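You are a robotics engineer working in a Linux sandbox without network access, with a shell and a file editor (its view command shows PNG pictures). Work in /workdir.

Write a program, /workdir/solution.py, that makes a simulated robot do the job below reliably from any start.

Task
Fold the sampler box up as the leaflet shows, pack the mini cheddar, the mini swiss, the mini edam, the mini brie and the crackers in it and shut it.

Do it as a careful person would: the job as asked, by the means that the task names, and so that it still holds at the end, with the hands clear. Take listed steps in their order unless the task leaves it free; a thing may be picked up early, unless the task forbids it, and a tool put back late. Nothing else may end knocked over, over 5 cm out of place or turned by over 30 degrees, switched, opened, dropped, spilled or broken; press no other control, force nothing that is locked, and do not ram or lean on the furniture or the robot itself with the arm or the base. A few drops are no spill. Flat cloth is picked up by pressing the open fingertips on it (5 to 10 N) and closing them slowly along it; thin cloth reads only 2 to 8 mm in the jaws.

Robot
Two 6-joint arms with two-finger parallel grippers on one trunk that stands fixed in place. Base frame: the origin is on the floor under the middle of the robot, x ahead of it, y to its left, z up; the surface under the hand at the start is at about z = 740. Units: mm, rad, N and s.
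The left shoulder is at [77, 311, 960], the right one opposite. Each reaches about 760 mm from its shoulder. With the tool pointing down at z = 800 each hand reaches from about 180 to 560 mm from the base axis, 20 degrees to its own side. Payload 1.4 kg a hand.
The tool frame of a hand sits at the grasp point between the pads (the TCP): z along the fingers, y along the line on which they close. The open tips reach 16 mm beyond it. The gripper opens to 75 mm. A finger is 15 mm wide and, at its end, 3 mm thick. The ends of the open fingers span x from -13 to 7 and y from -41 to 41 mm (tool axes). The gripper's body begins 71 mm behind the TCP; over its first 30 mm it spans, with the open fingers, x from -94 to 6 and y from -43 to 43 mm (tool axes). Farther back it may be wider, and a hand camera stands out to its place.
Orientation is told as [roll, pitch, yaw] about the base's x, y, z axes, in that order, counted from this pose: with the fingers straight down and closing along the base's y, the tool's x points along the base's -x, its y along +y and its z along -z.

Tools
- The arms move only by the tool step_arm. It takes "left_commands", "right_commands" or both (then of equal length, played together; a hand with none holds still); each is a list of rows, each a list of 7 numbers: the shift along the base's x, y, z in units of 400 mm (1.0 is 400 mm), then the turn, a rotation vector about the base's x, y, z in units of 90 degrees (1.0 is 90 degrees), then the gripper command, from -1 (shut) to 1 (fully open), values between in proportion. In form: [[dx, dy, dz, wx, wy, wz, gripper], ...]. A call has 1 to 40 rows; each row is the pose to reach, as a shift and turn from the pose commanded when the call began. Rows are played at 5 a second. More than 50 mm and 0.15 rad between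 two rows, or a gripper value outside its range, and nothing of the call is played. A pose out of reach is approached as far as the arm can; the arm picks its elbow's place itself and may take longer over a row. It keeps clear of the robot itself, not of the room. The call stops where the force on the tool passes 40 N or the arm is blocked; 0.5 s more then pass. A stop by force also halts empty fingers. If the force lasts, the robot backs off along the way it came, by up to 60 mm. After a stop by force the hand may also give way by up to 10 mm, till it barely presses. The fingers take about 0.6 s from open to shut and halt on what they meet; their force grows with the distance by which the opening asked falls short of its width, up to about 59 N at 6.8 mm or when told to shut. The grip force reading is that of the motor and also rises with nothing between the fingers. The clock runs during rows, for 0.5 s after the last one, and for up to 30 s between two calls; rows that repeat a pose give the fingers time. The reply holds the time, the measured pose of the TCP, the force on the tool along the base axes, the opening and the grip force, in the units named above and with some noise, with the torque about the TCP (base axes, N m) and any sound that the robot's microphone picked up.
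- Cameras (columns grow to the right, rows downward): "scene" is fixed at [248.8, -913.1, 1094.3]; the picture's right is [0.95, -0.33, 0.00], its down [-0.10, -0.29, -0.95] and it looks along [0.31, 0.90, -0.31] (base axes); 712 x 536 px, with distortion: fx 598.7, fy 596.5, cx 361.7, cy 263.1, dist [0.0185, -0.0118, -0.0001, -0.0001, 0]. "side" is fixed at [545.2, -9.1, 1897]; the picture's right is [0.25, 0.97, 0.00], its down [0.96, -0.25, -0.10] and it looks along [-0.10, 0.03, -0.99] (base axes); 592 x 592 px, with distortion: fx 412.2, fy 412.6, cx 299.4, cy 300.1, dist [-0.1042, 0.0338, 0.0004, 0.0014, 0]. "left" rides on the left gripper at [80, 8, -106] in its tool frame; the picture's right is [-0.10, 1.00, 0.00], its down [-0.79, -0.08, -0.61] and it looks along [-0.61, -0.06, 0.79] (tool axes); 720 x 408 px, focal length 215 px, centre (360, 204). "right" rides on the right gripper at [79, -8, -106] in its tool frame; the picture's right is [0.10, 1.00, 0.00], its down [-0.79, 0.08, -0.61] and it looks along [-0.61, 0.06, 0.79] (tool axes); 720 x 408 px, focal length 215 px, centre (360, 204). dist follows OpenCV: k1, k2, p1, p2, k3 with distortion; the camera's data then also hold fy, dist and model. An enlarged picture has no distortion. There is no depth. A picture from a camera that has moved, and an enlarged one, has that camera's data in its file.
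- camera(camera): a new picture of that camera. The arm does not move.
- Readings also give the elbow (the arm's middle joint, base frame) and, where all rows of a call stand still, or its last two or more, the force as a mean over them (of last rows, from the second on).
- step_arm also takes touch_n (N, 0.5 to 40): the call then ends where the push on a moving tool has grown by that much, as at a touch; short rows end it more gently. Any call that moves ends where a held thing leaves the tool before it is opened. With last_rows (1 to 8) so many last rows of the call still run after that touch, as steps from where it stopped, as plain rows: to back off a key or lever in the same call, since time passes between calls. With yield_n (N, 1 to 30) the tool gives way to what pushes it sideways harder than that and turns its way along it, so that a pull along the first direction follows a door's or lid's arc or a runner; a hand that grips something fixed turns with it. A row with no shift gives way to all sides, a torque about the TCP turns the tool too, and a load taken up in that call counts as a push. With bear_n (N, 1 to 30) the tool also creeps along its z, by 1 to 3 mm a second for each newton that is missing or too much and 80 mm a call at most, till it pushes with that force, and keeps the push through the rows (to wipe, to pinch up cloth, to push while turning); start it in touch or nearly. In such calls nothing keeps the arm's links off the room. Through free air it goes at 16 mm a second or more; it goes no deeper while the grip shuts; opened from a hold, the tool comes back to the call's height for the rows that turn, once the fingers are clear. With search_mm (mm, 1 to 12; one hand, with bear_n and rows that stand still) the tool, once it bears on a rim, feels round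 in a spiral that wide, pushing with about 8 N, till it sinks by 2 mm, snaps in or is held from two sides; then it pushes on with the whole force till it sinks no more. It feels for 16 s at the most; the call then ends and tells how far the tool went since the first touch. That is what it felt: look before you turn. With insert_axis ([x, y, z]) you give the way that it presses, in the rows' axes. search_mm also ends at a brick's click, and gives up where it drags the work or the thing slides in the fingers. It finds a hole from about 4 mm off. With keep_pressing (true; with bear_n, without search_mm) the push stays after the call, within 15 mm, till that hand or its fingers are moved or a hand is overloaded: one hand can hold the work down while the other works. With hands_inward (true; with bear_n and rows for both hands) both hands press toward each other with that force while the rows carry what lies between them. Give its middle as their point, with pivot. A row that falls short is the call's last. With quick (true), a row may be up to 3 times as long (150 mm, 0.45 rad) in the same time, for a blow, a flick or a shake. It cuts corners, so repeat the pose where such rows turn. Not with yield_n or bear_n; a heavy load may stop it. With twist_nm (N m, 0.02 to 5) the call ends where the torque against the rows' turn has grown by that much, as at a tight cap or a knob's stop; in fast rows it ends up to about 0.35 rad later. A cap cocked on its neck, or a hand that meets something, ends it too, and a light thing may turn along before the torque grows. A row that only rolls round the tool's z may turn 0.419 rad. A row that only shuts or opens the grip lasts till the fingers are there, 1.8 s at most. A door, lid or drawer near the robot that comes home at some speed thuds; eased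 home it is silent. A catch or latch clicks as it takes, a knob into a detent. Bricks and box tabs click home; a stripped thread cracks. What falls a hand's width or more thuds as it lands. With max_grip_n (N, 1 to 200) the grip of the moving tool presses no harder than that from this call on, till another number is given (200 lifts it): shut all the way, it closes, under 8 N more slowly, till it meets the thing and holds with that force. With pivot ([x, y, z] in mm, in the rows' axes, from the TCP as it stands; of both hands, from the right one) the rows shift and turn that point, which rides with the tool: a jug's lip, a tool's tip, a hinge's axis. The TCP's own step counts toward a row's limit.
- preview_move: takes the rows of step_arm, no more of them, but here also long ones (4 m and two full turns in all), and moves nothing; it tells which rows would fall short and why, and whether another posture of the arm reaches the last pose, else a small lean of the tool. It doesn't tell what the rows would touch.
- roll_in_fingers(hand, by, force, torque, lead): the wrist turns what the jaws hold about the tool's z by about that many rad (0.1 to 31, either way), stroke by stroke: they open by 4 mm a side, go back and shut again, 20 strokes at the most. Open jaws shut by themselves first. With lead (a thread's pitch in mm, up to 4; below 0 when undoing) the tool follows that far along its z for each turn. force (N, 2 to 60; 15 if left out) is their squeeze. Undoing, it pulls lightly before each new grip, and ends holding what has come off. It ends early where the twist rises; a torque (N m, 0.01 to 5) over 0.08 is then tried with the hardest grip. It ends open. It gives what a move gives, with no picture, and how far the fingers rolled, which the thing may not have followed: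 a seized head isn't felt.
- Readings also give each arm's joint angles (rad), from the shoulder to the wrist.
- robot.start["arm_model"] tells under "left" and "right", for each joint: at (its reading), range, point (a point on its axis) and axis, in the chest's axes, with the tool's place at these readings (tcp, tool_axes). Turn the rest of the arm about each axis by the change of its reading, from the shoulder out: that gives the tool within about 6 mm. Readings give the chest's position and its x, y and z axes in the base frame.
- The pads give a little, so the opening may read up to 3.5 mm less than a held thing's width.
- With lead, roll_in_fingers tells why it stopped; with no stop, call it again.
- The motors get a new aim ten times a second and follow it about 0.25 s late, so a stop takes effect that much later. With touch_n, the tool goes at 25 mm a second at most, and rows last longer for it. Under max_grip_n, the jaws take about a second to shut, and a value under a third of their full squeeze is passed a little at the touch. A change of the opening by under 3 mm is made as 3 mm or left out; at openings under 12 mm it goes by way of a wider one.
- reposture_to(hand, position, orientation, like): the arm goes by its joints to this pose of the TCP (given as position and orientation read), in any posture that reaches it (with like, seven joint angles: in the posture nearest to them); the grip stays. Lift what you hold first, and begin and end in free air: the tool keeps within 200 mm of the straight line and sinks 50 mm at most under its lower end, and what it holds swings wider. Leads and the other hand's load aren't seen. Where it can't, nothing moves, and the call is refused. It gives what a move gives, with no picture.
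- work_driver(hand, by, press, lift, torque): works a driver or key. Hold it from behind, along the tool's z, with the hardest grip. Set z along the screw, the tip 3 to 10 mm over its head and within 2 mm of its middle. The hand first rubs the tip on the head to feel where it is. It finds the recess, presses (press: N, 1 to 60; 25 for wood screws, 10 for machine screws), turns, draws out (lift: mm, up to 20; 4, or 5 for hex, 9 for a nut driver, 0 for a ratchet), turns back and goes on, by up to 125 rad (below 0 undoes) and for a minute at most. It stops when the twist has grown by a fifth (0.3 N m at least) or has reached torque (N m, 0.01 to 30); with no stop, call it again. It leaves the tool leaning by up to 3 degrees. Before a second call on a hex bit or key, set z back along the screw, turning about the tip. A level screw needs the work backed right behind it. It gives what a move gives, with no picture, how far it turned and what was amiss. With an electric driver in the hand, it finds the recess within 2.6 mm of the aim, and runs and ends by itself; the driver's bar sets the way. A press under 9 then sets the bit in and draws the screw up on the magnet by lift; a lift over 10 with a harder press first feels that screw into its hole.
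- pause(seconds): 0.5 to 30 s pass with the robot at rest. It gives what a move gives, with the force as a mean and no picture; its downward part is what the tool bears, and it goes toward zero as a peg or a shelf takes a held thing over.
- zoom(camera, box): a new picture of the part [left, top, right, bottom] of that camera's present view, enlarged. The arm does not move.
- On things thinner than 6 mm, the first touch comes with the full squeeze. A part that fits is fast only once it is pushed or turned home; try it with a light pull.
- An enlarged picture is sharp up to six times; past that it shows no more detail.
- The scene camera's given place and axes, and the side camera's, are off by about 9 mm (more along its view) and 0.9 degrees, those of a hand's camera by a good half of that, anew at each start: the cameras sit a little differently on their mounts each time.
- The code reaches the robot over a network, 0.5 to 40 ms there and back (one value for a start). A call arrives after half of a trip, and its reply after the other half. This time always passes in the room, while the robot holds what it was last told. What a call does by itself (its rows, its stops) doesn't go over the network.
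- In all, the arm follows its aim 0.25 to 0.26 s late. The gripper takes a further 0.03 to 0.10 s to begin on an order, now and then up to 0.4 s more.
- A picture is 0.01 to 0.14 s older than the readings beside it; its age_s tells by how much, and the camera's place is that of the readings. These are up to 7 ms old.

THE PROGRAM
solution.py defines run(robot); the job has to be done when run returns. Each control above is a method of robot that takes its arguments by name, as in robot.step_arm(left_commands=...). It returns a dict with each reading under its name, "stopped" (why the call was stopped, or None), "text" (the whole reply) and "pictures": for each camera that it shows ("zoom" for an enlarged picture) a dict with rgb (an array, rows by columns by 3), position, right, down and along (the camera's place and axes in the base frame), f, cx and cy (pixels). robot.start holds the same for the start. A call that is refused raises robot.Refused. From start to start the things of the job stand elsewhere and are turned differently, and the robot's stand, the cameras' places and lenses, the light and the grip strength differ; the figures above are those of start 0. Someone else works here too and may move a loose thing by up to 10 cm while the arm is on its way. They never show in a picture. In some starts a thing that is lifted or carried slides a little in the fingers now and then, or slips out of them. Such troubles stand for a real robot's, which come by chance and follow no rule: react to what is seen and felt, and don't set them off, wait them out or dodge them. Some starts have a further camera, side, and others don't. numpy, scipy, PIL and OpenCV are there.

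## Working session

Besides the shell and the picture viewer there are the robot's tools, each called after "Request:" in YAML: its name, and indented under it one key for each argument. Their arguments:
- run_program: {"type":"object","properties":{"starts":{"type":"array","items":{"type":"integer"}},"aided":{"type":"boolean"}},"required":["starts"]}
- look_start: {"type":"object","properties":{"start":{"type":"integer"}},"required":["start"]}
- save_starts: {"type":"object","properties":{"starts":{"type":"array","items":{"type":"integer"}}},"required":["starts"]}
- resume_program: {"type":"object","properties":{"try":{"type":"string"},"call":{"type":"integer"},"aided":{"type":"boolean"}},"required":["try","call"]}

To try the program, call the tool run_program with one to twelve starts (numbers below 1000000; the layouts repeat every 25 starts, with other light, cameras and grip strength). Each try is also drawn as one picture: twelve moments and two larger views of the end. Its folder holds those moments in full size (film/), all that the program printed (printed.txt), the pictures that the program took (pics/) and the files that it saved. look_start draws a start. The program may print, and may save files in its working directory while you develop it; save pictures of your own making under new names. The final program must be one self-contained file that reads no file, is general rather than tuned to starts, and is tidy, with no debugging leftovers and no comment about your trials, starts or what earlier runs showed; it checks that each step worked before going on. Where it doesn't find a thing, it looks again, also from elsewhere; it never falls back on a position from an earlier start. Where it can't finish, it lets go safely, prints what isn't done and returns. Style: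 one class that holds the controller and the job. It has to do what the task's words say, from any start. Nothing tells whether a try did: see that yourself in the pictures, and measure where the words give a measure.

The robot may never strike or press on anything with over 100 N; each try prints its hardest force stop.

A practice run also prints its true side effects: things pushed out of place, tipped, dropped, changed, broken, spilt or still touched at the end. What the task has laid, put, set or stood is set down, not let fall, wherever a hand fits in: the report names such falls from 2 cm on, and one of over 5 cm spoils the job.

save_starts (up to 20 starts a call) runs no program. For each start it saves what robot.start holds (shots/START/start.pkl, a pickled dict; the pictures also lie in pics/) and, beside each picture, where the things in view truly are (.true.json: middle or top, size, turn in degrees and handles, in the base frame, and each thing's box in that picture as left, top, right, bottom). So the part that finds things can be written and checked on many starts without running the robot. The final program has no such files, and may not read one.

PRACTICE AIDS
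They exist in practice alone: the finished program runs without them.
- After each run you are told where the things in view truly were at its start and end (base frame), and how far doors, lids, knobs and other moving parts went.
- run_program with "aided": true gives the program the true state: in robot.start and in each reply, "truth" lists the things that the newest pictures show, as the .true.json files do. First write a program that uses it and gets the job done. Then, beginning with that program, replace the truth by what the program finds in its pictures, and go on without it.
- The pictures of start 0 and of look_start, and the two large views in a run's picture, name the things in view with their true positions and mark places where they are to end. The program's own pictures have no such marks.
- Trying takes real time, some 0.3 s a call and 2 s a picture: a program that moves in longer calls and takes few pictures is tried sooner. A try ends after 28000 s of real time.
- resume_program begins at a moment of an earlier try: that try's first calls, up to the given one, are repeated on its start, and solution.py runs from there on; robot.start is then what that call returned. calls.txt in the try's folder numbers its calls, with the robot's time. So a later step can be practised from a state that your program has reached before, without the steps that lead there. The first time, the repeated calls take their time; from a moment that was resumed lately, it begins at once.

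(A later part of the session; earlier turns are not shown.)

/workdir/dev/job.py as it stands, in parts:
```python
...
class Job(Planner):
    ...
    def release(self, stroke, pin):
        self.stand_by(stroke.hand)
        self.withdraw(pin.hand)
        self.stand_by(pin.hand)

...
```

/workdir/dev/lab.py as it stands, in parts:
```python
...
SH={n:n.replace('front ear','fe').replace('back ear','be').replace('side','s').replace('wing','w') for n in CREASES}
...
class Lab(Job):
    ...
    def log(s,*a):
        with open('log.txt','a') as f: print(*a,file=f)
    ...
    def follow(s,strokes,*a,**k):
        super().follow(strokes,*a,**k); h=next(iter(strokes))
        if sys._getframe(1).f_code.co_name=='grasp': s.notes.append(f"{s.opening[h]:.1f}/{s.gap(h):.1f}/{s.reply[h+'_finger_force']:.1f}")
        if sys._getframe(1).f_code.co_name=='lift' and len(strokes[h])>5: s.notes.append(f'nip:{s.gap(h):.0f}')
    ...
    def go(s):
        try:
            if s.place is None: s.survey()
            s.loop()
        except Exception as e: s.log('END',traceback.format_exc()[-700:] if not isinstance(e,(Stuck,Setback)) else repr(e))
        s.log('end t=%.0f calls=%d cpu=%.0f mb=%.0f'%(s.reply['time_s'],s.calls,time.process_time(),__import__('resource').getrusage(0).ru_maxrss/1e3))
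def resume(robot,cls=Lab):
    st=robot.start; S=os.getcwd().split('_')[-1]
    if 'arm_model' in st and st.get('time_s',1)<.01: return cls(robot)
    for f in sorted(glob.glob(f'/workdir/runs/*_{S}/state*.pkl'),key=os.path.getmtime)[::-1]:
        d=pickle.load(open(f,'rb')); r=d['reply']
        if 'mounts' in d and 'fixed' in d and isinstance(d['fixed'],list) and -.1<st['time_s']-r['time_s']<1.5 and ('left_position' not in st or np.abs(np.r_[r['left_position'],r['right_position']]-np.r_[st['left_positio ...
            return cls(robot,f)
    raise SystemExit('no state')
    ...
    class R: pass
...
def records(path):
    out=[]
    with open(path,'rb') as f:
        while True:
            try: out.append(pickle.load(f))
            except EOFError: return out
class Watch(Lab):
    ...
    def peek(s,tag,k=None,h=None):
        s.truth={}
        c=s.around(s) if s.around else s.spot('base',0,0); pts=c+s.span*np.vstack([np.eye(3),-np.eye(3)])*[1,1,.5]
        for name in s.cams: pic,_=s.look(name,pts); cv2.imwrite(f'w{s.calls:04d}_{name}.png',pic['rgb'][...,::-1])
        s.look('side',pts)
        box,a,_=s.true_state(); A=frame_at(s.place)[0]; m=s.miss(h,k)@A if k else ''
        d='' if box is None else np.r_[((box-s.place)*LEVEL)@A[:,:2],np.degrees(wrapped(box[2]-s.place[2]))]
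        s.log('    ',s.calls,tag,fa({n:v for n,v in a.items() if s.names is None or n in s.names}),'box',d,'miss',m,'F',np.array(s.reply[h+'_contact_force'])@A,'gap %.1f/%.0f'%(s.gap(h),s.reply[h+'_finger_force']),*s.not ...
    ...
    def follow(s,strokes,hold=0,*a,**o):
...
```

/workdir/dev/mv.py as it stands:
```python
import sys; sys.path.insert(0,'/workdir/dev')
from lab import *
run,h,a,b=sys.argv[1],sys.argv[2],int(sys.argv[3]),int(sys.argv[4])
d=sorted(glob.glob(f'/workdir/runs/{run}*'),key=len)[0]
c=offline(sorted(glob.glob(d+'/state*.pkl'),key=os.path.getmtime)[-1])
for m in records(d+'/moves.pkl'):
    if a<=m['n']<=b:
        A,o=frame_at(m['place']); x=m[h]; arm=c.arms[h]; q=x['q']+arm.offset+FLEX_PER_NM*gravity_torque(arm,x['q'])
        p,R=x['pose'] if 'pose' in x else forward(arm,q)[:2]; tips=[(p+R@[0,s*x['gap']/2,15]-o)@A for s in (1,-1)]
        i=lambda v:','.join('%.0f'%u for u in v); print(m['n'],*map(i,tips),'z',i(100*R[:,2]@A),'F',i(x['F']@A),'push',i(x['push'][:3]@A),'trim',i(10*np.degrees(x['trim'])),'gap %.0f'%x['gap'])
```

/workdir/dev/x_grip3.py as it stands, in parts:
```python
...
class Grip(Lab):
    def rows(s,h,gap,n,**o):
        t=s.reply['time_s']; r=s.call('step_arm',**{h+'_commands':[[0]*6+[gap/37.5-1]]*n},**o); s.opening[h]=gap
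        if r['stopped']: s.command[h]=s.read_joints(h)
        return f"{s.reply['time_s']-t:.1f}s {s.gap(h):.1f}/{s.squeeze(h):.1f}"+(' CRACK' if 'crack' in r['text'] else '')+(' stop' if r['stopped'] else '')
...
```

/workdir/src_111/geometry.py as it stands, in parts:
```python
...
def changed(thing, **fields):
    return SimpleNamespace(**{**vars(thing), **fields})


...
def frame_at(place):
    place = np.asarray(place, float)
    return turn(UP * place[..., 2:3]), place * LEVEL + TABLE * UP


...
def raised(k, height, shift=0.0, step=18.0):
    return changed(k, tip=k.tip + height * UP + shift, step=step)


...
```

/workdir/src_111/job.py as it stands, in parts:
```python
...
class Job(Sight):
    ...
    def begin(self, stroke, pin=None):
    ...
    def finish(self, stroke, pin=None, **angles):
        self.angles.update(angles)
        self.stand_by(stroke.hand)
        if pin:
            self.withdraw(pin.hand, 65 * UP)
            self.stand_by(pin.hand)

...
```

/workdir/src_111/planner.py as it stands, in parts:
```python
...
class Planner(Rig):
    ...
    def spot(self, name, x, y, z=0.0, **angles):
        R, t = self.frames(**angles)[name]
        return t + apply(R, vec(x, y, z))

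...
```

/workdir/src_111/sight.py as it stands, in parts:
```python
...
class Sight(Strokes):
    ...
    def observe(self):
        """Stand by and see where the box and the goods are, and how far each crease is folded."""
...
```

Request:
resume_program:
  try: "111_start301"
  call: 1359
  aided: true

```text
start 301: the program ran to its end; ended at 1069 s after 38 calls; force stops 1, the hardest at 40 N; side effects: sampler is still touched; sampler inner is still touched; picture: runs/115_start301/film.png
truly, at the start (base frame, mm): sampler box middle [494.0, 104.0, 741.0], turned 171.0 degrees; mini cheddar middle [467.0, 421.0, 751.0], turned -42.0 degrees; sampler box inside top [494.0, 102.0, 743.0], turned 171.0 degrees; mini swiss middle [376.0, -403.0, 751.0], turned -103.0 degrees; mini edam middle [569.0, 448.0, 751.0], turned -120.0 degrees; mini brie middle [684.0, 353.0, 751.0], turned -113.0 degrees; crackers middle [493.0, -392.0, 751.0], turned 117.0 degrees; sampler box right side middle [372.0, 123.0, 741.0], turned to 0.0 degrees (shut 90.0, open 0.0); sampler box right front ear middle [392.0, 249.0, 741.0], turned to -0.0 degrees (shut 90.0, open 0.0); sampler box lid flap middle [436.0, -261.0, 741.0], turned to 0.0 degrees (shut 90.0, open 0.0); sampler box right back ear middle [352.0, -3.0, 741.0], turned to 0.0 degrees (shut 90.0, open 0.0); sampler box front wall middle [514.0, 231.0, 741.0], turned to -0.0 degrees (shut 90.0, open 0.0); sampler box wall top middle [518.0, 260.0, 741.0], turned to -0.0 degrees (shut 90.0, open 0.0); sampler box inner wall middle [523.0, 289.0, 741.0], turned to 0.0 degrees (shut 90.0, open 0.0); sampler box back wall middle [474.0, -23.0, 741.0], turned to -0.0 degrees (shut 90.0,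 open 0.0); sampler box right lid wing middle [343.0, -130.0, 741.0], turned to 0.0 degrees (shut 90.0, open 0.0)
truly, at the end (base frame, mm): sampler box middle [441.0, 90.0, 741.0], turned -180.0 degrees; mini cheddar middle [467.0, 421.0, 751.0], turned -42.0 degrees; sampler box inside top [441.0, 88.0, 743.0], turned -180.0 degrees; mini swiss middle [402.0, -460.0, 751.0], turned 64.0 degrees; mini edam middle [569.0, 448.0, 751.0], turned -120.0 degrees; mini brie middle [684.0, 353.0, 751.0], turned -113.0 degrees; crackers middle [542.0, -458.0, 751.0], turned 72.0 degrees; sampler box wall top middle [440.0, 214.0, 792.0], turned to 50.6 degrees (shut 90.0, open 0.0); sampler box inner wall middle [440.0, 186.0, 796.0], turned to 63.3 degrees (shut 90.0, open 0.0); sampler box front wall middle [440.0, 203.0, 765.0], turned to 63.2 degrees (shut 90.0, open 0.0); sampler box right front ear middle [373.0, 188.0, 768.0], turned to 88.8 degrees (shut 90.0, open 0.0); sampler box back wall middle [441.0, -39.0, 741.0], turned to 0.0 degrees (shut 90.0, open 0.0); sampler box right back ear middle [374.0, -12.0, 768.0], turned to 84.1 degrees (shut 90.0, open 0.0); sampler box left back ear middle [510.0, -10.0, 770.0], turned to 86.8 degrees (shut 90.0, open 0.0); sampler box left front ear middle [510.0, 183.0, 770.0], turned to 99.5 degrees (shut 90.0, open 0.0); sampler box right side middle [344.0, 89.0, 768.0], turned to 89.2 degrees (shut 90.0, open 0.0)
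truly, parts that move: sampler box right side turns from 90 (shut) to 0 (open) degrees: 0 at the start, 0 to 159.7 on the way, 89.2 at the end; sampler box right front ear turns from 90 (shut) to 0 (open) degrees: -0 at the start, -73.9 to 172 on the way, 88.8 at the end; sampler box lid flap turns from 90 (shut) to 0 (open) degrees: 0 at the start, 0 to 0 on the way, 0 at the end; sampler box right back ear turns from 90 (shut) to 0 (open) degrees: 0 at the start, -73.9 to 164.7 on the way, 84.1 at the end; sampler box front wall turns from 90 (shut) to 0 (open) degrees: -0 at the start, -0.8 to 91.7 on the way, 63.2 at the end; sampler box wall top turns from 90 (shut) to 0 (open) degrees: -0 at the start, -0 to 90.9 on the way, 50.6 at the end; sampler box inner wall turns from 90 (shut) to 0 (open) degrees: 0 at the start, -0.1 to 110.7 on the way, 63.3 at the end; sampler box back wall turns from 90 (shut) to 0 (open) degrees: -0 at the start, -0.4 to 0.5 on the way, 0 at the end
```

```bash
cd /workdir; cut -c1-200 runs/115_start301/log.txt; tail -5 runs/115_start301/printed.txt; tail -8 runs/115_start301/calls.txt | cut -c1-200
```

```text
   -> inner=54 [1327 STOP row 2 (left): held thing left tool] [1337 STOP row 1 (left): held thing left tool]
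@1359 t=1046 roll the front wall 2.3 l3.5 alo=25,fli=1,lea=45,pit=15 | r1.0 spo=[_0_60],hea=48,pit=0
END py", line 91, in roll
    self.follow({h: keys[2:-5]}, every=2, most=5, patience=1, max_grip_n=55)
    ~~~~~~~~~~~^^^^^^^^^^^^^^^^^^^^^^^^^^^^^^^^^^^^^^^^^^^^^^^^^^^^^^^^^^^^^
  File "/workdir/dev/lab.py", line 151, in follow
    finally: s.peek('want '+fa({n:float(np.squeeze(v)) for n,v in part[h][-1].angles.items()})+' |',part[h][-1],h)
             ~~~~~~^^^^^^^^^^^^^^^^^^^^^^^^^^^^^^^^^^^^^^^^^^^^^^^^^^^^^^^^^^^^^^^^^^^^^^^^^^^^^^^^^^^^^^^^^^^^^^^
  File "/workdir/dev/lab.py", line 137, in peek
    c=s.around(s) if s.around else s.spot('base',0,0); pts=c+s.span*np.vstack([np.eye(3),-np.eye(3)])*[1,1,.5]
      ~~~~~~~~^^^
TypeError: W.around() takes 1 positional argument but 2 were given

end t=1069 calls=1397 cpu=3 mb=257
1390 1065.3 s preview_move
1391 1066.6 s step_arm
1392 1066.6 s preview_move
1393 1067.5 s step_arm
1394 1067.6 s preview_move
1395 1068.5 s step_arm
1396 1068.5 s preview_move
1397 1069.2 s step_arm
```

```bash
cd /workdir; cat > solution.py <<'EOF'
import sys; sys.path.insert(0,'/workdir/dev')
from lab import *
class W(Watch):
    watch=('roll',); chunk=1; names=('front','top','inner','front ear+','front ear-','side+','side-'); span=110
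    def around(s,_): return s.spot('base',0,-100,30)
    def work(s):
        super().work(); s.observe(); return False
def run(robot):
    resume(robot,W).go()
EOF
```

```text
(no output)
```

Request:
resume_program:
  try: "111_start301"
  call: 1359
  aided: true

```text
start 301: the program ran to its end; ended at 1116 s after 156 calls; force stops 0; side effects: none; picture: runs/116_start301/film.png
truly, at the start (base frame, mm): sampler box middle [494.0, 104.0, 741.0], turned 171.0 degrees; mini cheddar middle [467.0, 421.0, 751.0], turned -42.0 degrees; sampler box inside top [494.0, 102.0, 743.0], turned 171.0 degrees; mini swiss middle [376.0, -403.0, 751.0], turned -103.0 degrees; mini edam middle [569.0, 448.0, 751.0], turned -120.0 degrees; mini brie middle [684.0, 353.0, 751.0], turned -113.0 degrees; crackers middle [493.0, -392.0, 751.0], turned 117.0 degrees; sampler box right side middle [372.0, 123.0, 741.0], turned to 0.0 degrees (shut 90.0, open 0.0); sampler box right front ear middle [392.0, 249.0, 741.0], turned to -0.0 degrees (shut 90.0, open 0.0); sampler box lid flap middle [436.0, -261.0, 741.0], turned to 0.0 degrees (shut 90.0, open 0.0); sampler box right back ear middle [352.0, -3.0, 741.0], turned to 0.0 degrees (shut 90.0, open 0.0); sampler box front wall middle [514.0, 231.0, 741.0], turned to -0.0 degrees (shut 90.0, open 0.0); sampler box wall top middle [518.0, 260.0, 741.0], turned to -0.0 degrees (shut 90.0, open 0.0); sampler box inner wall middle [523.0, 289.0, 741.0], turned to 0.0 degrees (shut 90.0, open 0.0); sampler box back wall middle [474.0, -23.0, 741.0], turned to -0.0 degrees (shut 90.0, open 0.0); sampler box right lid wing middle [343.0, -130.0, 741.0], turned to 0.0 degrees (shut 90.0, open 0.0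)
truly, at the end (base frame, mm): sampler box middle [441.0, 88.0, 742.0], turned -180.0 degrees; mini cheddar middle [467.0, 421.0, 751.0], turned -42.0 degrees; sampler box inside top [441.0, 87.0, 743.0], turned -180.0 degrees; mini swiss middle [402.0, -460.0, 751.0], turned 64.0 degrees; mini edam middle [569.0, 448.0, 751.0], turned -120.0 degrees; mini brie middle [684.0, 353.0, 751.0], turned -113.0 degrees; crackers middle [542.0, -458.0, 751.0], turned 72.0 degrees; sampler box wall top middle [440.0, 222.0, 787.0], turned to 47.6 degrees (shut 90.0, open 0.0); sampler box inner wall middle [440.0, 197.0, 797.0], turned to 65.0 degrees (shut 90.0, open 0.0); sampler box right front ear middle [372.0, 187.0, 768.0], turned to 88.7 degrees (shut 90.0, open 0.0); sampler box front wall middle [440.0, 207.0, 762.0], turned to 51.7 degrees (shut 90.0, open 0.0); sampler box lid flap middle [443.0, -281.0, 742.0], turned to 0.0 degrees (shut 90.0, open 0.0); sampler box right lid wing middle [329.0, -167.0, 742.0], turned to 0.0 degrees (shut 90.0, open 0.0); sampler box left front ear middle [509.0, 188.0, 770.0], turned to 88.1 degrees (shut 90.0, open 0.0); sampler box right side middle [344.0, 88.0, 768.0], turned to 89.1 degrees (shut 90.0, open 0.0); sampler box lid middle [442.0, -163.0, 741.0], turned to 0.0 degrees (shut 90.0, open 0.0)
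truly, parts that move: sampler box right side turns from 90 (shut) to 0 (open) degrees: 0 at the start, 0 to 89.2 on the way, 89.1 at the end; sampler box right front ear turns from 90 (shut) to 0 (open) degrees: -0 at the start, -0 to 90.2 on the way, 88.7 at the end; sampler box lid flap turns from 90 (shut) to 0 (open) degrees: 0 at the start, 0 to 0 on the way, 0 at the end; sampler box right back ear turns from 90 (shut) to 0 (open) degrees: 0 at the start, 0 to 84.1 on the way, 84.1 at the end; sampler box front wall turns from 90 (shut) to 0 (open) degrees: -0 at the start, -0 to 90.5 on the way, 51.7 at the end; sampler box wall top turns from 90 (shut) to 0 (open) degrees: -0 at the start, -0 to 71.8 on the way, 47.6 at the end; sampler box inner wall turns from 90 (shut) to 0 (open) degrees: 0 at the start, 0 to 110.7 on the way, 65 at the end; sampler box back wall turns from 90 (shut) to 0 (open) degrees: -0 at the start, -0 to -0 on the way, -0 at the end
[ WARN:0@35.049] global loadsave.cpp:1063 imwrite_ Unsupported depth image for selected encoder is fallbacked to CV_8U.
```

```bash
cd /workdir; cut -c1-170 runs/116_start301/log.txt
```

```text
   -> inner=56 [1327 STOP row 2 (left): held thing left tool] [1337 STOP row 1 (left): held thing left tool]
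@1359 t=1046 roll the front wall 2.3 l3.5 alo=25,fli=1,lea=45,pit=15 | r1.0 spo=[_0_60],hea=48,pit=0
     1397 want front=51 top=78 inner=34 | top=51 inner=63 front=63 fe+=89 fe-=101 s+=89 box [-0.1 -1.  -0. ] miss [ 0.7 -0.3  2.2] F [-0.3 -2.7  0.7] gap 36.7/0
     1401 want front=51 top=78 inner=34 | top=51 inner=63 front=67 fe+=89 fe-=106 s-=87 box [-0.1 -1.  -0. ] miss [1.  3.9 1.3] F [-0.4 -2.5  3.5] gap 36.7/1
     1407 want front=60 top=78 inner=34 | top=52 inner=64 front=67 fe+=89 fe-=105 s-=89 box [-0.1 -1.  -0. ] miss [0.5 1.9 1.2] F [-2.6 -0.3  1.5] gap 36.7/0
     1411 want front=72 top=78 inner=34 | top=51 inner=65 front=74 fe+=89 fe-=112 s-=92 box [-0.1 -1.  -0. ] miss [1.4 2.2 2. ] F [ 0.7 -1.6  0.6] gap 36.7/1
     1415 want front=82 top=78 inner=34 | top=47 inner=64 front=87 fe+=89 fe-=95 s-=87 box [-0.1 -1.  -0. ] miss [1.8 3.4 2.9] F [ 4.2 -2.7  2.6] gap 36.8/0
     1419 want front=90 top=78 inner=34 | top=50 inner=65 front=90 fe+=90 fe-=93 s+=89 box [-0.1 -0.  -0. ] miss [0.5 1.6 1.1] F [ 5.  -4.4  2.1] gap 40.0/2
     1423 want front=90 top=78 inner=34 | inner=68 top=54 front=87 fe+=89 fe-=89 s+=89 box [-0.1 -0.  -0. ] miss [-1.4 -2.3 -1.2] F [ 3.  -2.4  0.9] gap 39.8/0
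     1429 want front=90 top=78 inner=34 | inner=71 top=54 front=86 fe+=89 fe-=89 s+=89 box [-0.1 -0.  -0. ] miss [-2.  -3.8 -2. ] F [-1.8 -1.8 -1.2] gap 42.9/0
     1433 want front=90 top=78 inner=34 | inner=70 top=54 front=86 fe+=89 fe-=89 s+=89 box [-0.1 -0.  -0. ] miss [-1.8 -3.8 -1.5] F [ 0.7 -2.5 -1.9] gap 43.0/1
     1437 want front=90 top=80 inner=45 | inner=70 top=55 front=89 fe+=90 fe-=91 s+=89 box [-0.1 -0.  -0. ] miss [-2.4  0.   3.2] F [ 0.3 -0.7  3.3] gap 43.0/0
     1443 want front=90 top=80 inner=57 | inner=80 top=60 front=90 fe+=90 fe-=93 s-=86 box [-0.1 -0.  -0. ] miss [-6.8  0.2  0.9] F [ 0.5 -1.3  2.4] gap 37.4/1
     1449 want front=90 top=80 inner=67 | inner=83 front=90 top=64 fe+=90 fe-=91 s-=87 box [-0.1 -0.  -0. ] miss [-9.2  1.   2.1] F [ 3.2 -3.5  3.3] gap 35.9/2
     1455 want front=90 top=80 inner=75 | inner=87 front=90 top=66 fe+=90 fe-=92 s-=87 box [-0.1 -0.  -0. ] miss [-8.9  0.3  6.4] F [ 0.4 -5.4  5.9] gap 31.3/3
     1465 want front=90 top=80 inner=84 | inner=93 front=89 top=70 fe+=90 fe-=90 s-=88 box [-0.1 -0.  -0. ] miss [-11.3   1.7   5.3] F [-0.6 -3.4  5.2] gap 23.5/4 [1457 S
     1475 want front=90 top=80 inner=92 | inner=101 front=90 top=72 fe+=90 fe-=90 s-=88 box [-0.1 -0.  -0. ] miss [-11.9   0.6   3.9] F [-0.7 -4.1  5.3] gap 15.2/4 [1467 
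     1479 want front=90 top=90 inner=90 | front=90 inner=111 top=69 fe+=90 fe-=90 s-=88 box [-0.1 -0.  -0. ] miss [-12.1   1.4   3. ] F [-5.5  1.5  0.8] gap 8.5/51
     1483 want front=90 top=90 inner=90 | front=90 inner=111 top=69 fe+=90 fe-=90 s-=88 box [-0.1 -0.  -0. ] miss [-12.4   2.3   2.3] F [-4.6 -1.1  3.2] gap 8.8/18
     1487 want front=90 top=90 inner=90 | front=90 inner=110 top=70 fe+=90 fe-=90 s-=88 box [-0.1 -0.  -0. ] miss [-13.    3.1   3.6] F [-3.5 -0.9 15.4] gap 8.8/17
     1491 want front=90 top=90 inner=90 | front=90 inner=110 top=70 fe+=90 fe-=90 s-=88 box [-0.1 -0.  -0. ] miss [-12.2   1.9   2.9] F [-2.7 -0.4 -1.4] gap 8.8/18
     1495 want front=90 top=90 inner=90 | front=90 inner=109 top=70 fe+=90 fe-=90 s-=88 box [-0.1 -0.  -0. ] miss [ 1.1  2.1 -0.8] F [-0.3 -0.9 -0.9] gap 36.5/0
     1499 want front=90 top=90 inner=90 | top=70 inner=109 front=90 fe+=90 fe-=90 s-=88 box [-0.1 -0.  -0. ] miss [ 0.4  0.6 -2.9] F [-0.  -0.2 -1.7] gap 36.5/0
   ->
end t=1114 calls=1515 cpu=6 mb=264
```

```bash
cd /workdir; grep -h -A1 -E "seat the tabs|press the tabs" runs/1[01][15]_start*/log.txt | grep -v "^--" | cut -c1-150 | awk '/^@/{printf "\n%s %s |", $1,$3; next}{printf "%s", $0}' | sed 's/  */ /g' | cut -c1-120; echo; grep -n "def crease_options" -A19 src/strokes.py; grep -n "def press_options" -A16 src/strokes.py; grep -n CREASED src/*.py | head -2
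```

```text
@1616 press | -> [1639 heard: click, click]
@1502 press | ->
@1535 seat | SETBACK 1560 row 7 (left): 46 N seat_tabs/follow/follow/play [1560 heard: click, click] [1560 STOP row 7 (l
@1131 press | ->
@1164 seat | SETBACK 1187 row 5 (left): 66 N seat_tabs/follow/follow/play [1187 STOP row 5 (left): 66 N ]
@1197 press | -> [1220 heard: click, click]
@1291 press | -> [settle 3] [1314 heard: click, click]
@1149 press | ->
@1182 seat | -> [settle 4] [1207 heard: click, click]
@1113 press | ->
@1142 seat | -> (442,97,181) off [3.5 2.5 0.2]
@1175 make | ->
@1210 press | -> [1223 heard: click, click]
@1231 press | ->
@1266 seat | ->
@1295 press | -> [settle 4] [1316 heard: click, click]
@1257 press | -> [1278 heard: click, click]
@1251 press | -> [1272 heard: click, click]
@1301 press | -> [settle 4] [1324 heard: click, click]
@1420 press | -> [1443 heard: click, click]
@1396 press | -> [1417 heard: click, click]
@1800 press | -> [1815 heard: click, click]
@1297 press | -> [1316 heard: click, click]
@1159 press | -> [1178 heard: click, click]
@1101 press | -> [1122 heard: click, click]
@1268 press | -> [1283 heard: click, click]
@1287 press | -> [1308 heard: click, click]
@1304 press | ->
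@1335 seat | -> [1358 heard: click, click]
@1149 press | -> [1166 heard: click, click]
@1402 press | -> [1423 heard: click, click]
@1225 press | -> [1244 heard: click, click]
@1266 press | -> [1289 heard: click, click]
@1366 press | -> [1389 heard: click, click]

182:    def crease_options(self, h):
183-        """The pads clamp the inner wall together with the narrow top, so that the top's own crease has to give."""
184-        out, start = self.outward("front"), self.angles
185-        first = 90 - sum(start[name] for name in ROLLED)
186-
187-        def family(along, flip, pitch):
188-            def pose(front, lean, gap, back=0.0, force=0.0, **more):
189-                R, angles = hand_axes(out, lean, pitch, flip), {"front": front, "top": 90 - lean - front, "inner": 0}
190-                axes, origin = self.frames(front=front)["front"]
191-                return key(origin + apply(axes, vec(along, -154.7, 0)) + back * (cos(lean) * UP + sin(lean) * out), R, gap, -force * axes[:, 2],
192-                           touch=(low_corner(pitch) / 2, 0), angles=angles, couple=force * 50 * np.cross(out, UP), **more)
193-
194-            front, rest = start["front"], 90 - 28 - rest_angle(CREASED)
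195-            bends = [pose(front + u * (20 - front), first + u * (70 - CREASED - first), CARD, force=6 * (u > 0), opening=0) for u in np.linspace(0, 1, 6)]
196-            return ([pose(front, first, 44, 90), pose(front, first, 44, 25, step=12), pose(front, first, 24), *bends, pose(28, rest, CARD, opening=0),
197-                     pose(28, rest, 40, 6), pose(28, rest, 40, 85, step=15)])
198-
199-        choices = {"along": spread((-40, -15, 15, 40), 0.002), "flip": FLIPS, "pitch": spread((-15, 0, 15), 0.04)}
200-        return self.options(h, family, choices, pressed=ROLLED)
201-
240:    def press_options(self, h):
241-        """The fingertips, set across the rolled wall's top, press its tabs home."""
242-        def family(along, flip, skew):
243-            point, R = self.spot("base", along, -95.0, 56), hand_axes(self.outward("side+"), flip=flip, skew=skew)
244-            on = key(point, R, 20, step=4)
245-            return [raised(on, 55), raised(on, 8), *(key(point, R, 20, -force * UP) for force in (4, 11, 18, 25, 31)), on, raised(on, 55)]
246-
247-        choices = {"along": {-40: 0.0, 0: 0.4, 40: 0.0}, "flip": FLIPS, "skew": spread((-12, 0, 12), 0.03)}
248-        return self.options(h, family, choices, pressed=(*ROLLED, *EARS[:2]))
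249-
250-    def plan_alone(self, strokes):
251-        return best_alone(stroke for h in HANDS for stroke in strokes(h))
252-
253-    def plan_front(self, strokes):
254-        spots = {(x, y): 0.004 * y for x in (-55, -25, 0, 25, 55) for y in (20, 40, 60)}
255-        return self.pinned(strokes, "base", spots, lambda stroke, pin: 0.5 * ((stroke.pick["along"] - pin.pick["spot"][0]) / 60) ** 2)
256-
src/job.py:87:        self.finish(stroke, front=30, top=rest_angle(CREASED), inner=12)
src/strokes.py:7:CREASED, TUCKED = 105.0, 108.0
```

```bash
cd /workdir
cat > solution.py <<'EOF'
import sys; sys.path.insert(0,'/workdir/dev')
from lab import *
class W(Watch):
    watch=(); chunk=1; names=('front','top','inner'); span=110
    def around(s,_): return s.spot('base',0,-100,30)
    def roll(s,stroke,pin):
        h,keys=s.begin(stroke,pin)
        s.follow({h:keys[2:-5]},every=2,most=5,patience=1,max_grip_n=55)
        s.trim[h]=np.zeros(6); k=raised(keys[-5],4)
        s.follow({h:[k]},3); s.peek('pinch',k,h)
        s.follow({h:[k]},3,max_grip_n=11); s.peek('cap',k,h)
        for f in (12,17,22,27):
            kk=changed(k,push=np.r_[-f*UP,0,0,0]); s.follow({h:[kk]},2); s.peek(f'push {f}',k,h)
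        s.follow({h:[k]},1); s.peek('rest',k,h)
        s.follow({h:keys[-2:]}); s.peek('open',k,h)
        s.finish(stroke,pin,front=90,top=78,inner=102); s.peek('done',k,h)
    def work(s):
        super().work(); s.observe(); return False
def run(robot):
    resume(robot,W).go()
EOF
```

```text
(no output)
```

Request:
resume_program:
  try: "111_start301"
  call: 1359
  aided: true

```text
start 301: the program ran to its end; ended at 1162 s after 198 calls; force stops 0; side effects: none; picture: runs/117_start301/film.png
truly, at the start (base frame, mm): sampler box middle [494.0, 104.0, 741.0], turned 171.0 degrees; mini cheddar middle [467.0, 421.0, 751.0], turned -42.0 degrees; sampler box inside top [494.0, 102.0, 743.0], turned 171.0 degrees; mini swiss middle [376.0, -403.0, 751.0], turned -103.0 degrees; mini edam middle [569.0, 448.0, 751.0], turned -120.0 degrees; mini brie middle [684.0, 353.0, 751.0], turned -113.0 degrees; crackers middle [493.0, -392.0, 751.0], turned 117.0 degrees; sampler box right side middle [372.0, 123.0, 741.0], turned to 0.0 degrees (shut 90.0, open 0.0); sampler box right front ear middle [392.0, 249.0, 741.0], turned to -0.0 degrees (shut 90.0, open 0.0); sampler box lid flap middle [436.0, -261.0, 741.0], turned to 0.0 degrees (shut 90.0, open 0.0); sampler box right back ear middle [352.0, -3.0, 741.0], turned to 0.0 degrees (shut 90.0, open 0.0); sampler box front wall middle [514.0, 231.0, 741.0], turned to -0.0 degrees (shut 90.0, open 0.0); sampler box wall top middle [518.0, 260.0, 741.0], turned to -0.0 degrees (shut 90.0, open 0.0); sampler box inner wall middle [523.0, 289.0, 741.0], turned to 0.0 degrees (shut 90.0, open 0.0); sampler box back wall middle [474.0, -23.0, 741.0], turned to -0.0 degrees (shut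 90.0, open 0.0); sampler box right lid wing middle [343.0, -130.0, 741.0], turned to 0.0 degrees (shut 90.0, open 0.0)
truly, at the end (base frame, mm): sampler box middle [441.0, 89.0, 741.0], turned -180.0 degrees; mini cheddar middle [467.0, 421.0, 751.0], turned -42.0 degrees; sampler box inside top [441.0, 88.0, 743.0], turned -180.0 degrees; mini swiss middle [402.0, -460.0, 751.0], turned 64.0 degrees; mini edam middle [569.0, 448.0, 751.0], turned -120.0 degrees; mini brie middle [684.0, 353.0, 751.0], turned -113.0 degrees; crackers middle [542.0, -458.0, 751.0], turned 72.0 degrees; sampler box right front ear middle [373.0, 187.0, 768.0], turned to 89.6 degrees (shut 90.0, open 0.0); sampler box wall top middle [440.0, 188.0, 795.0], turned to 79.3 degrees (shut 90.0, open 0.0); sampler box lid flap middle [442.0, -280.0, 742.0], turned to 0.0 degrees (shut 90.0, open 0.0); sampler box front wall middle [440.0, 191.0, 768.0], turned to 89.6 degrees (shut 90.0, open 0.0); sampler box inner wall middle [440.0, 184.0, 770.0], turned to 99.8 degrees (shut 90.0, open 0.0); sampler box right lid wing middle [329.0, -166.0, 742.0], turned to 0.0 degrees (shut 90.0, open 0.0); sampler box right side middle [344.0, 89.0, 768.0], turned to 89.1 degrees (shut 90.0, open 0.0); sampler box lid middle [442.0, -162.0, 741.0], turned to -0.0 degrees (shut 90.0, open 0.0); sampler box left side middle [538.0, 90.0, 768.0], turned to 88.8 degrees (shut 90.0, open 0.0)
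truly, parts that move: sampler box right side turns from 90 (shut) to 0 (open) degrees: 0 at the start, 0 to 89.2 on the way, 89.1 at the end; sampler box right front ear turns from 90 (shut) to 0 (open) degrees: -0 at the start, -0 to 90.9 on the way, 89.6 at the end; sampler box lid flap turns from 90 (shut) to 0 (open) degrees: 0 at the start, 0 to 0 on the way, 0 at the end; sampler box right back ear turns from 90 (shut) to 0 (open) degrees: 0 at the start, 0 to 84.1 on the way, 84.1 at the end; sampler box front wall turns from 90 (shut) to 0 (open) degrees: -0 at the start, -0 to 90.5 on the way, 89.6 at the end; sampler box wall top turns from 90 (shut) to 0 (open) degrees: -0 at the start, -0 to 80.1 on the way, 79.3 at the end; sampler box inner wall turns from 90 (shut) to 0 (open) degrees: 0 at the start, 0 to 110.2 on the way, 99.8 at the end; sampler box back wall turns from 90 (shut) to 0 (open) degrees: -0 at the start, -0 to -0 on the way, -0 at the end
[ WARN:0@160.465] global loadsave.cpp:1063 imwrite_ Unsupported depth image for selected encoder is fallbacked to CV_8U.
```

```bash
cd /workdir; cut -c1-170 runs/117_start301/log.txt
```

```text
   -> inner=56 [1327 STOP row 2 (left): held thing left tool] [1337 STOP row 1 (left): held thing left tool]
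@1359 t=1046 roll the front wall 2.3 l3.5 alo=25,fli=1,lea=45,pit=15 | r1.0 spo=[_0_60],hea=48,pit=0
   SETBACK 1417 held off its way roll/follow/follow/follow
   -> inner=51 fe+=92
@1433 t=1092 roll the front wall 1.3 l1.6 alo=25,fli=1,lea=35,pit=-15 | r1.2 spo=[25_40],hea=96,pit=30
     1511 pinch front=90 inner=110 top=70 box [-0.1 -0.  -0. ] miss [-6.1  0.5 -0.5] F [-1.5 -0.9 -2.9] gap 8.5/46 [1493 STOP row 2 (left): held thing left tool] [1501 ST
     1515 cap front=90 inner=110 top=70 box [-0.1 -0.  -0. ] miss [-6.1  0.7 -0.7] F [-2.1 -1.1 -1. ] gap 9.0/13
     1519 push 12 front=90 inner=110 top=70 box [-0.1 -0.  -0. ] miss [-6.8  1.5 -1.9] F [-3.  -0.5 11.9] gap 9.0/13
     1523 push 17 front=90 inner=109 top=71 box [-0.1 -0.  -0. ] miss [-6.4  0.7 -2.1] F [-2.6 -0.5 15.1] gap 9.0/13
     1527 push 22 front=90 inner=101 top=79 box [-0.1 -0.  -0. ] miss [-5.9  0.6 -4.9] F [-1.3 -0.7 21.5] gap 9.4/14
     1531 push 27 front=90 inner=100 top=80 box [-0.1 -0.  -0. ] miss [-3.8 -0.2 -4.2] F [ 4.3 -1.6 19.7] gap 9.1/14 [1529 heard: click, click]
     1535 rest front=90 inner=100 top=80 box [-0.1 -0.  -0. ] miss [-6.   0.8 -2.5] F [ 3.2 -0.8 -3.8] gap 9.1/14
     1539 open top=79 inner=100 front=90 box [-0.1 -0.  -0. ] miss [ 0.5  2.3 61.5] F [-0.1  0.2 -1.4] gap 36.1/0
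     1549 done top=79 front=90 inner=100 box [-0.1 -0.  -0. ] miss [  98.4 -188.   253.3] F [-0.9 -0.8  2.2] gap 36.1/0
   -> front=90 inner=100 top=80
end t=1160 calls=1557 cpu=8 mb=267
```

```bash
cd /workdir/dev; cat > t_r2.py <<'EOF'
import sys; sys.path.insert(0,'/workdir/dev')
from lab import *
for d in sorted(glob.glob('/workdir/runs/1[01][157]_start*')):
    L=open(d+'/log.txt').read().split('\n'); M=None
    for l in L:
        if 'SETBACK' in l and 'roll/' in l and not ('301' in d and '111' in d):
            n=int(l.split()[1]); M=M or records(d+'/moves.pkl'); rows=[]
            for m in [m for m in M if m['n']<=n][-6:]:
                h='left'; A,o=frame_at(m['place']); x=m[h]; p,R=x['pose']; t=sorted([(p+R@[0,s*x['gap']/2,15]-o)@A for s in (1,-1)],key=lambda t:t[1]); F=x['F']@A
                rows.append('%.0f,%.0f,%.0f/%.0f,%.0f F%.0f,%.0f'%(*t[0],*t[1][1:],F[1],F[2]))
            print(d[-12:],' | '.join(rows))
EOF
python t_r2.py; echo good; python mv.py 111_start314 left 1350 1385 | cut -c1-62
```

```text
/101_start13 -6,-103,14/-80,14 F-1,-0 | -6,-102,14/-79,14 F-3,1 | -5,-103,14/-80,14 F-4,4 | -6,-103,14/-86,14 F-4,6 | -5,-103,14/-86,14 F-4,9 | -5,-105,15/-97,15 F-1,3
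/101_start13 24,-102,49/-62,51 F-4,10 | 24,-105,49/-63,49 F-2,15 | 24,-103,49/-61,50 F-3,18 | 25,-103,49/-60,49 F-1,25 | 24,-102,49/-60,50 F-3,27 | 25,-104,48/-62,48 F-3,32
/101_start14 0,-109,44/-75,75 F-5,0 | -0,-98,45/-61,72 F-5,0 | -0,-100,46/-58,65 F-4,3 | 1,-102,49/-58,62 F-2,9 | -0,-102,48/-59,62 F-2,9 | -0,-102,56/-56,60 F-4,18
/101_start15 -0,-100,45/-61,69 F-5,0 | 0,-102,48/-60,64 F-4,5 | -0,-103,46/-61,62 F-3,8 | 0,-104,51/-60,59 F-4,11 | -1,-105,50/-61,59 F-5,16 | 0,-104,59/-59,58 F-6,20
/101_start23 -0,-102,43/-63,66 F-4,3 | 0,-105,47/-62,62 F-4,5 | 1,-106,42/-61,50 F-2,6 | -0,-103,48/-58,48 F-3,9 | -0,-104,47/-59,47 F-3,13 | -0,-104,46/-62,45 F-2,19
105_start261 -26,-99,43/-59,68 F-3,1 | -25,-103,46/-58,62 F-2,3 | -24,-102,43/-58,51 F-2,7 | -25,-102,48/-58,47 F-2,8 | -26,-105,47/-61,47 F-1,11 | -25,-102,45/-60,45 F-1,16
105_start263 0,-105,48/-61,64 F-4,5 | -0,-105,44/-61,60 F-4,8 | -0,-105,45/-59,53 F-4,10 | -0,-102,53/-58,53 F-3,16 | -1,-104,52/-60,52 F-4,18 | -0,-103,50/-61,50 F-3,25
105_start265 18,-101,4/-70,4 F-0,3 | 17,-102,7/-88,7 F-0,-2 | 18,-101,6/-86,6 F-1,-2 | 21,-100,12/-83,12 F1,-1 | 22,-99,9/-81,10 F-2,0 | 20,-101,11/-93,11 F-1,3
105_start265 -31,-108,49/-73,56 F-6,12 | -31,-101,55/-62,55 F-6,11 | -32,-105,54/-66,55 F-4,13 | -32,-104,53/-62,53 F-2,19 | -33,-103,54/-61,54 F-3,20 | -33,-103,53/-62,53 F-4,25
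111_start304 0,-101,45/-64,73 F-6,1 | -0,-103,47/-62,66 F-5,4 | 1,-104,46/-62,65 F-5,6 | 2,-105,51/-61,63 F-7,13 | 1,-106,50/-62,63 F-5,15 | 1,-106,57/-60,61 F-7,22
111_start322 0,-103,42/-59,53 F-2,5 | -0,-102,43/-57,47 F-2,7 | -0,-101,44/-58,44 F-2,11 | -1,-102,44/-60,45 F-2,12 | -1,-103,40/-63,40 F-2,18 | 1,-103,4/-64,4 F0,3
117_start301 23,-105,48/-68,53 F-5,12 | 22,-104,50/-64,51 F-5,14 | 21,-104,49/-64,51 F-4,18 | 22,-106,50/-63,49 F-5,21 | 21,-105,50/-63,50 F-3,21 | 21,-109,48/-66,48 F-3,27
good
1350 0,-177,24 0,-135,67 z 1,71,-71 F -2,-2,-1 push 0,2,-1 tri
1352 1,-165,29 1,-122,71 z 1,70,-71 F -3,-2,-1 push 0,3,-2 tri
1354 0,-155,30 0,-114,71 z 1,71,-70 F -3,-1,-1 push 0,3,-2 tri
1356 -1,-143,36 -1,-105,74 z -0,71,-70 F -2,-2,0 push 0,3,-2 t
1358 0,-128,41 0,-92,77 z 0,71,-71 F -3,-3,0 push 0,3,-2 trim 
1360 -1,-134,40 -1,-98,76 z -0,71,-71 F 3,-0,3 push 0,3,-2 tri
1362 -1,-117,42 -2,-85,74 z -0,71,-70 F -3,-4,-1 push -0,4,-1 
1364 -1,-107,43 -1,-74,75 z -0,68,-73 F -2,-5,1 push -0,5,-1 t
1366 -1,-98,44 -1,-61,71 z 0,59,-81 F -2,-5,-1 push 0,6,-1 tri
1368 -1,-100,41 -0,-58,60 z 0,42,-91 F -1,-2,0 push -0,4,-3 tr
1370 0,-104,39 0,-59,51 z 0,26,-97 F 0,-1,1 push 0,3,-4 trim -
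1372 1,-104,39 1,-59,43 z -0,8,-100 F 2,-0,3 push -0,2,-5 trim
1374 1,-101,36 0,-58,36 z -0,0,-100 F 1,0,4 push -0,2,-6 trim 
1376 -0,-102,26 -0,-62,26 z 0,0,-100 F -0,-0,4 push 0,3,-7 tri
1378 -1,-104,22 -1,-67,22 z 0,0,-100 F 0,1,4 push 0,3,-7 trim 
1380 -3,-102,13 -3,-69,13 z -1,1,-100 F 1,1,4 push 0,3,-5 trim
1382 -2,-102,11 -2,-71,11 z -1,0,-100 F 4,-0,5 push 0,3,-5 tri
1384 -3,-102,12 -3,-85,12 z -1,3,-100 F -4,-1,-2 push 0,3,2 tr
```

```bash
cd /workdir/dev; python - <<'EOF'
import glob,cv2,numpy as np
ims=[]
for d in ['101_start14','101_start15','105_start263','111_start304','117_start301','105_start261']:
    L=open(f'/workdir/runs/{d}/log.txt').read().split('\n')
    n=[l.split()[1] for l in L if 'SETBACK' in l and 'roll/' in l][0]
    im=cv2.imread(f'/workdir/runs/{d}/sb{n}.jpg'); print(d,n,im.shape)
    ims.append(im[:400,:600])
cv2.imwrite('m.png',np.vstack([np.hstack(ims[i:i+2]) for i in (0,2,4)]))
EOF
```

```text
101_start14 1302 (800, 1200, 3)
101_start15 1382 (800, 1200, 3)
105_start263 1280 (800, 1200, 3)
111_start304 1097 (800, 1200, 3)
117_start301 1417 (800, 1200, 3)
105_start261 1312 (800, 1200, 3)
```

View /workdir/dev/m.png

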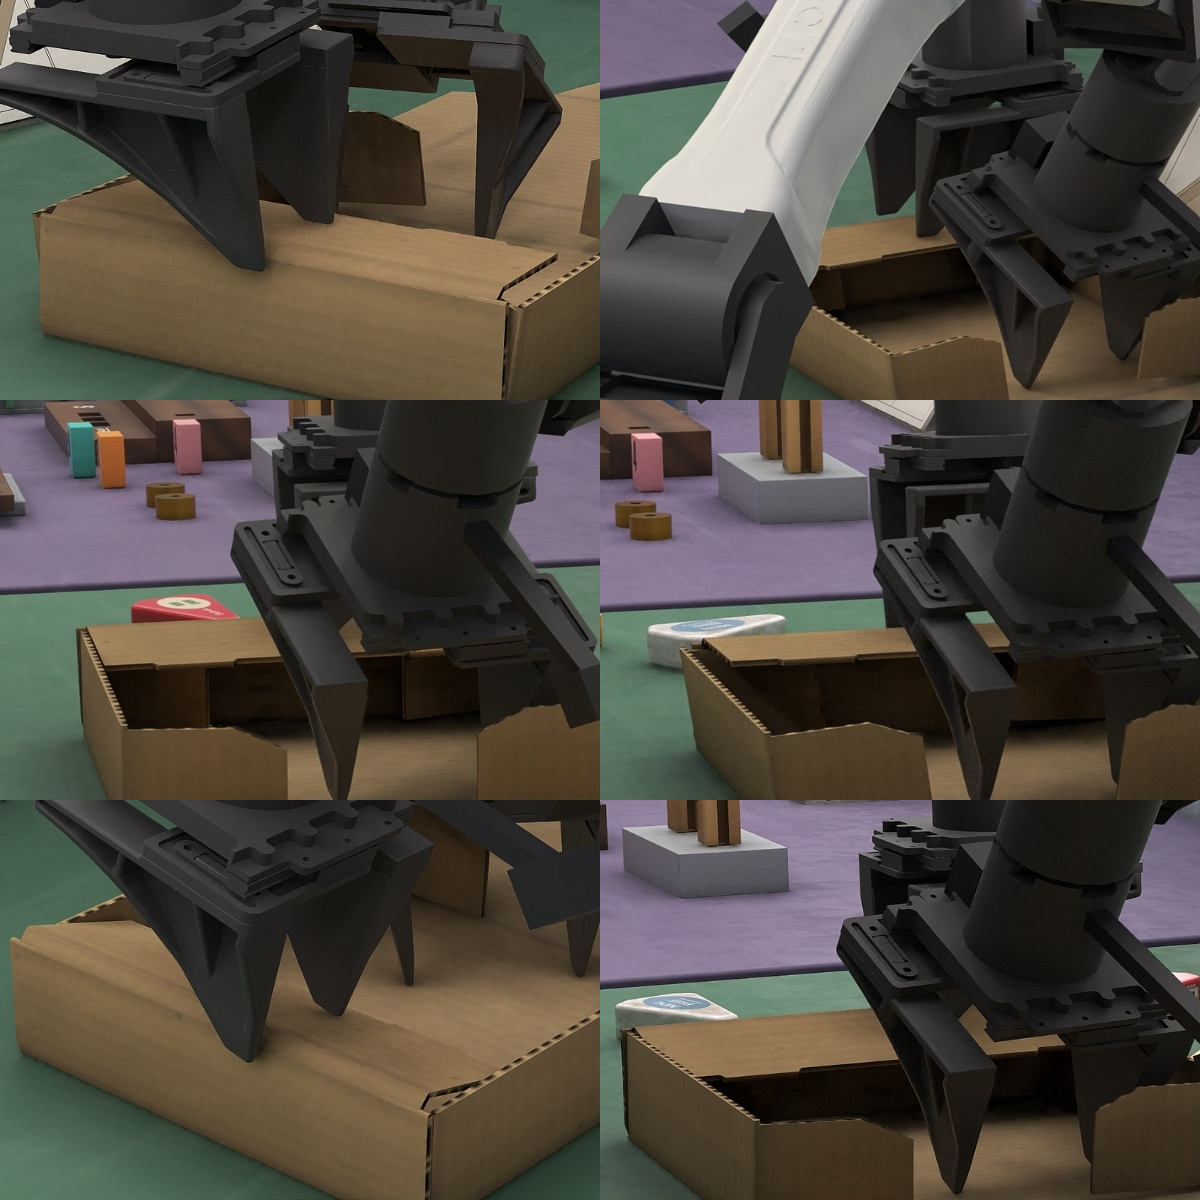

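```bash
cd /workdir/dev; cat > t_r3.py <<'EOF'
import sys; sys.path.insert(0,'/workdir/dev')
from lab import *
out=[]
for d in sorted(glob.glob('/workdir/runs/1[01][15]_start*')+glob.glob('/workdir/runs/095_start*')):
    L=open(d+'/log.txt').read().split('\n')
    for i,l in enumerate(L):
        if l.startswith('@') and 'roll the front' in l and 'make way' not in l and '|' in l and os.path.exists(f"{d}/state{l[1:].split()[0]}.pkl"):
            n=int(l[1:].split()[0]); r=next(r for r in records(d+'/obs.pkl') if r['kind']=='observe' and r['shots'][0]['n']>n)
            a=r['angles']; t=r['truth'][1] if r['truth'] else {}
            res='JAM ' if 'SETBACK' in L[i+1] else 'ok  '
            out.append((res,d[-12:],' '.join(f"{SH[k]}={t.get(k,a[k]):.0f}" for k in ('side+','side-','front ear+','front ear-','front','top','inner')),l.split()[7],l.split()[8]))
            break
for o in sorted(out): print(*o)
EOF
python t_r3.py
```

```text
JAM  /095_start11 s+=81 s-=82 fe+=88 fe-=85 front=23 top=49 inner=16 l2.2 alo=0,fli=1,lea=45,pit=0
JAM  /095_start12 s+=74 s-=83 fe+=87 fe-=84 front=27 top=52 inner=9 l1.8 alo=0,fli=1,lea=45,pit=0
JAM  /101_start13 s+=84 s-=80 fe+=88 fe-=87 front=26 top=48 inner=14 l2.1 alo=0,fli=1,lea=45,pit=0
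JAM  /101_start14 s+=74 s-=81 fe+=88 fe-=86 front=25 top=53 inner=11 l2.2 alo=0,fli=1,lea=45,pit=0
JAM  /101_start15 s+=77 s-=80 fe+=85 fe-=86 front=24 top=48 inner=15 l2.2 alo=0,fli=1,lea=45,pit=0
JAM  /101_start23 s+=78 s-=87 fe+=87 fe-=86 front=26 top=47 inner=12 l1.7 alo=0,fli=1,lea=45,pit=0
JAM  105_start261 s+=78 s-=86 fe+=89 fe-=85 front=21 top=52 inner=9 l1.5 alo=-25,fli=1,lea=45,pit=0
JAM  105_start263 s+=73 s-=88 fe+=86 fe-=87 front=26 top=53 inner=10 l2.0 alo=0,fli=1,lea=45,pit=0
JAM  105_start265 s+=80 s-=86 fe+=88 fe-=90 front=26 top=52 inner=11 l2.7 alo=25,fli=1,lea=45,pit=0
JAM  111_start301 s+=81 s-=79 fe+=88 fe-=88 front=28 top=47 inner=9 l2.5 alo=0,fli=1,lea=45,pit=0
JAM  111_start304 s+=73 s-=80 fe+=87 fe-=83 front=27 top=54 inner=8 l2.1 alo=0,fli=1,lea=45,pit=0
JAM  111_start322 s+=76 s-=88 fe+=88 fe-=88 front=27 top=51 inner=9 l1.9 alo=0,fli=1,lea=45,pit=0
JAM  s/095_start4 s+=76 s-=81 fe+=88 fe-=86 front=26 top=54 inner=11 l2.4 alo=0,fli=1,lea=45,pit=0
JAM  s/095_start6 s+=73 s-=86 fe+=87 fe-=88 front=27 top=52 inner=11 l2.0 alo=0,fli=1,lea=45,pit=0
ok   /095_start10 s+=81 s-=82 fe+=87 fe-=84 front=26 top=52 inner=12 l2.8 alo=25,fli=1,lea=45,pit=0
ok   /101_start18 s+=85 s-=88 fe+=88 fe-=86 front=27 top=55 inner=8 l2.4 alo=0,fli=1,lea=45,pit=0
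ok   /101_start19 s+=80 s-=87 fe+=87 fe-=87 front=26 top=54 inner=9 l2.3 alo=0,fli=1,lea=45,pit=0
ok   /101_start20 s+=84 s-=86 fe+=89 fe-=86 front=27 top=51 inner=11 l2.6 alo=25,fli=1,lea=45,pit=0
ok   /101_start21 s+=78 s-=86 fe+=88 fe-=85 front=27 top=52 inner=11 l2.2 alo=0,fli=1,lea=45,pit=0
ok   /101_start24 s+=83 s-=88 fe+=88 fe-=87 front=22 top=52 inner=13 l1.8 alo=0,fli=1,lea=45,pit=0
ok   105_start253 s+=87 s-=86 fe+=88 fe-=87 front=25 top=54 inner=10 l2.3 alo=0,fli=1,lea=45,pit=0
ok   105_start262 s+=82 s-=84 fe+=88 fe-=85 front=23 top=54 inner=11 l2.0 alo=0,fli=1,lea=45,pit=0
ok   105_start266 s+=85 s-=87 fe+=88 fe-=86 front=27 top=47 inner=13 l2.2 alo=0,fli=1,lea=45,pit=0
ok   105_start267 s+=87 s-=77 fe+=87 fe-=86 front=26 top=54 inner=10 r1.4 alo=0,fli=-1,lea=45,pit=0
ok   105_start268 s+=84 s-=84 fe+=88 fe-=85 front=27 top=54 inner=9 l2.0 alo=0,fli=1,lea=45,pit=0
ok   105_start270 s+=81 s-=85 fe+=88 fe-=88 front=26 top=52 inner=10 l2.1 alo=0,fli=1,lea=45,pit=0
ok   105_start273 s+=82 s-=85 fe+=88 fe-=87 front=25 top=53 inner=13 l2.1 alo=0,fli=1,lea=45,pit=0
ok   111_start300 s+=80 s-=88 fe+=86 fe-=88 front=26 top=52 inner=9 l2.2 alo=0,fli=1,lea=45,pit=0
ok   111_start302 s+=85 s-=87 fe+=89 fe-=85 front=26 top=54 inner=10 l2.4 alo=0,fli=1,lea=45,pit=0
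ok   111_start307 s+=86 s-=87 fe+=88 fe-=86 front=26 top=54 inner=10 l2.0 alo=0,fli=1,lea=45,pit=0
ok   111_start314 s+=85 s-=87 fe+=88 fe-=86 front=25 top=51 inner=12 l2.1 alo=0,fli=1,lea=45,pit=0
ok   111_start319 s+=82 s-=84 fe+=88 fe-=83 front=27 top=53 inner=10 l1.9 alo=0,fli=1,lea=45,pit=0
ok   111_start321 s+=82 s-=84 fe+=86 fe-=86 front=26 top=53 inner=10 l2.5 alo=25,fli=1,lea=45,pit=0
ok   111_start324 s+=81 s-=85 fe+=87 fe-=93 front=25 top=49 inner=14 l1.9 alo=0,fli=1,lea=45,pit=0
ok   115_start301 s+=89 s-=83 fe+=89 fe-=88 front=52 top=48 inner=64 l3.5 alo=25,fli=1,lea=45,pit=15
ok   s/095_start0 s+=84 s-=86 fe+=86 fe-=87 front=25 top=54 inner=10 l2.5 alo=0,fli=1,lea=45,pit=0
ok   s/095_start1 s+=83 s-=84 fe+=89 fe-=85 front=26 top=52 inner=10 l2.7 alo=25,fli=1,lea=45,pit=0
ok   s/095_start2 s+=85 s-=88 fe+=88 fe-=87 front=25 top=54 inner=10 l2.2 alo=0,fli=1,lea=45,pit=0
ok   s/095_start7 s+=82 s-=84 fe+=88 fe-=87 front=26 top=50 inner=13 l2.1 alo=0,fli=1,lea=45,pit=0
ok   s/095_start8 s+=79 s-=86 fe+=88 fe-=87 front=26 top=50 inner=12 l2.0 alo=0,fli=1,lea=45,pit=0
ok   s/101_start3 s+=80 s-=84 fe+=88 fe-=88 front=26 top=53 inner=10 l2.0 alo=0,fli=1,lea=45,pit=0
```

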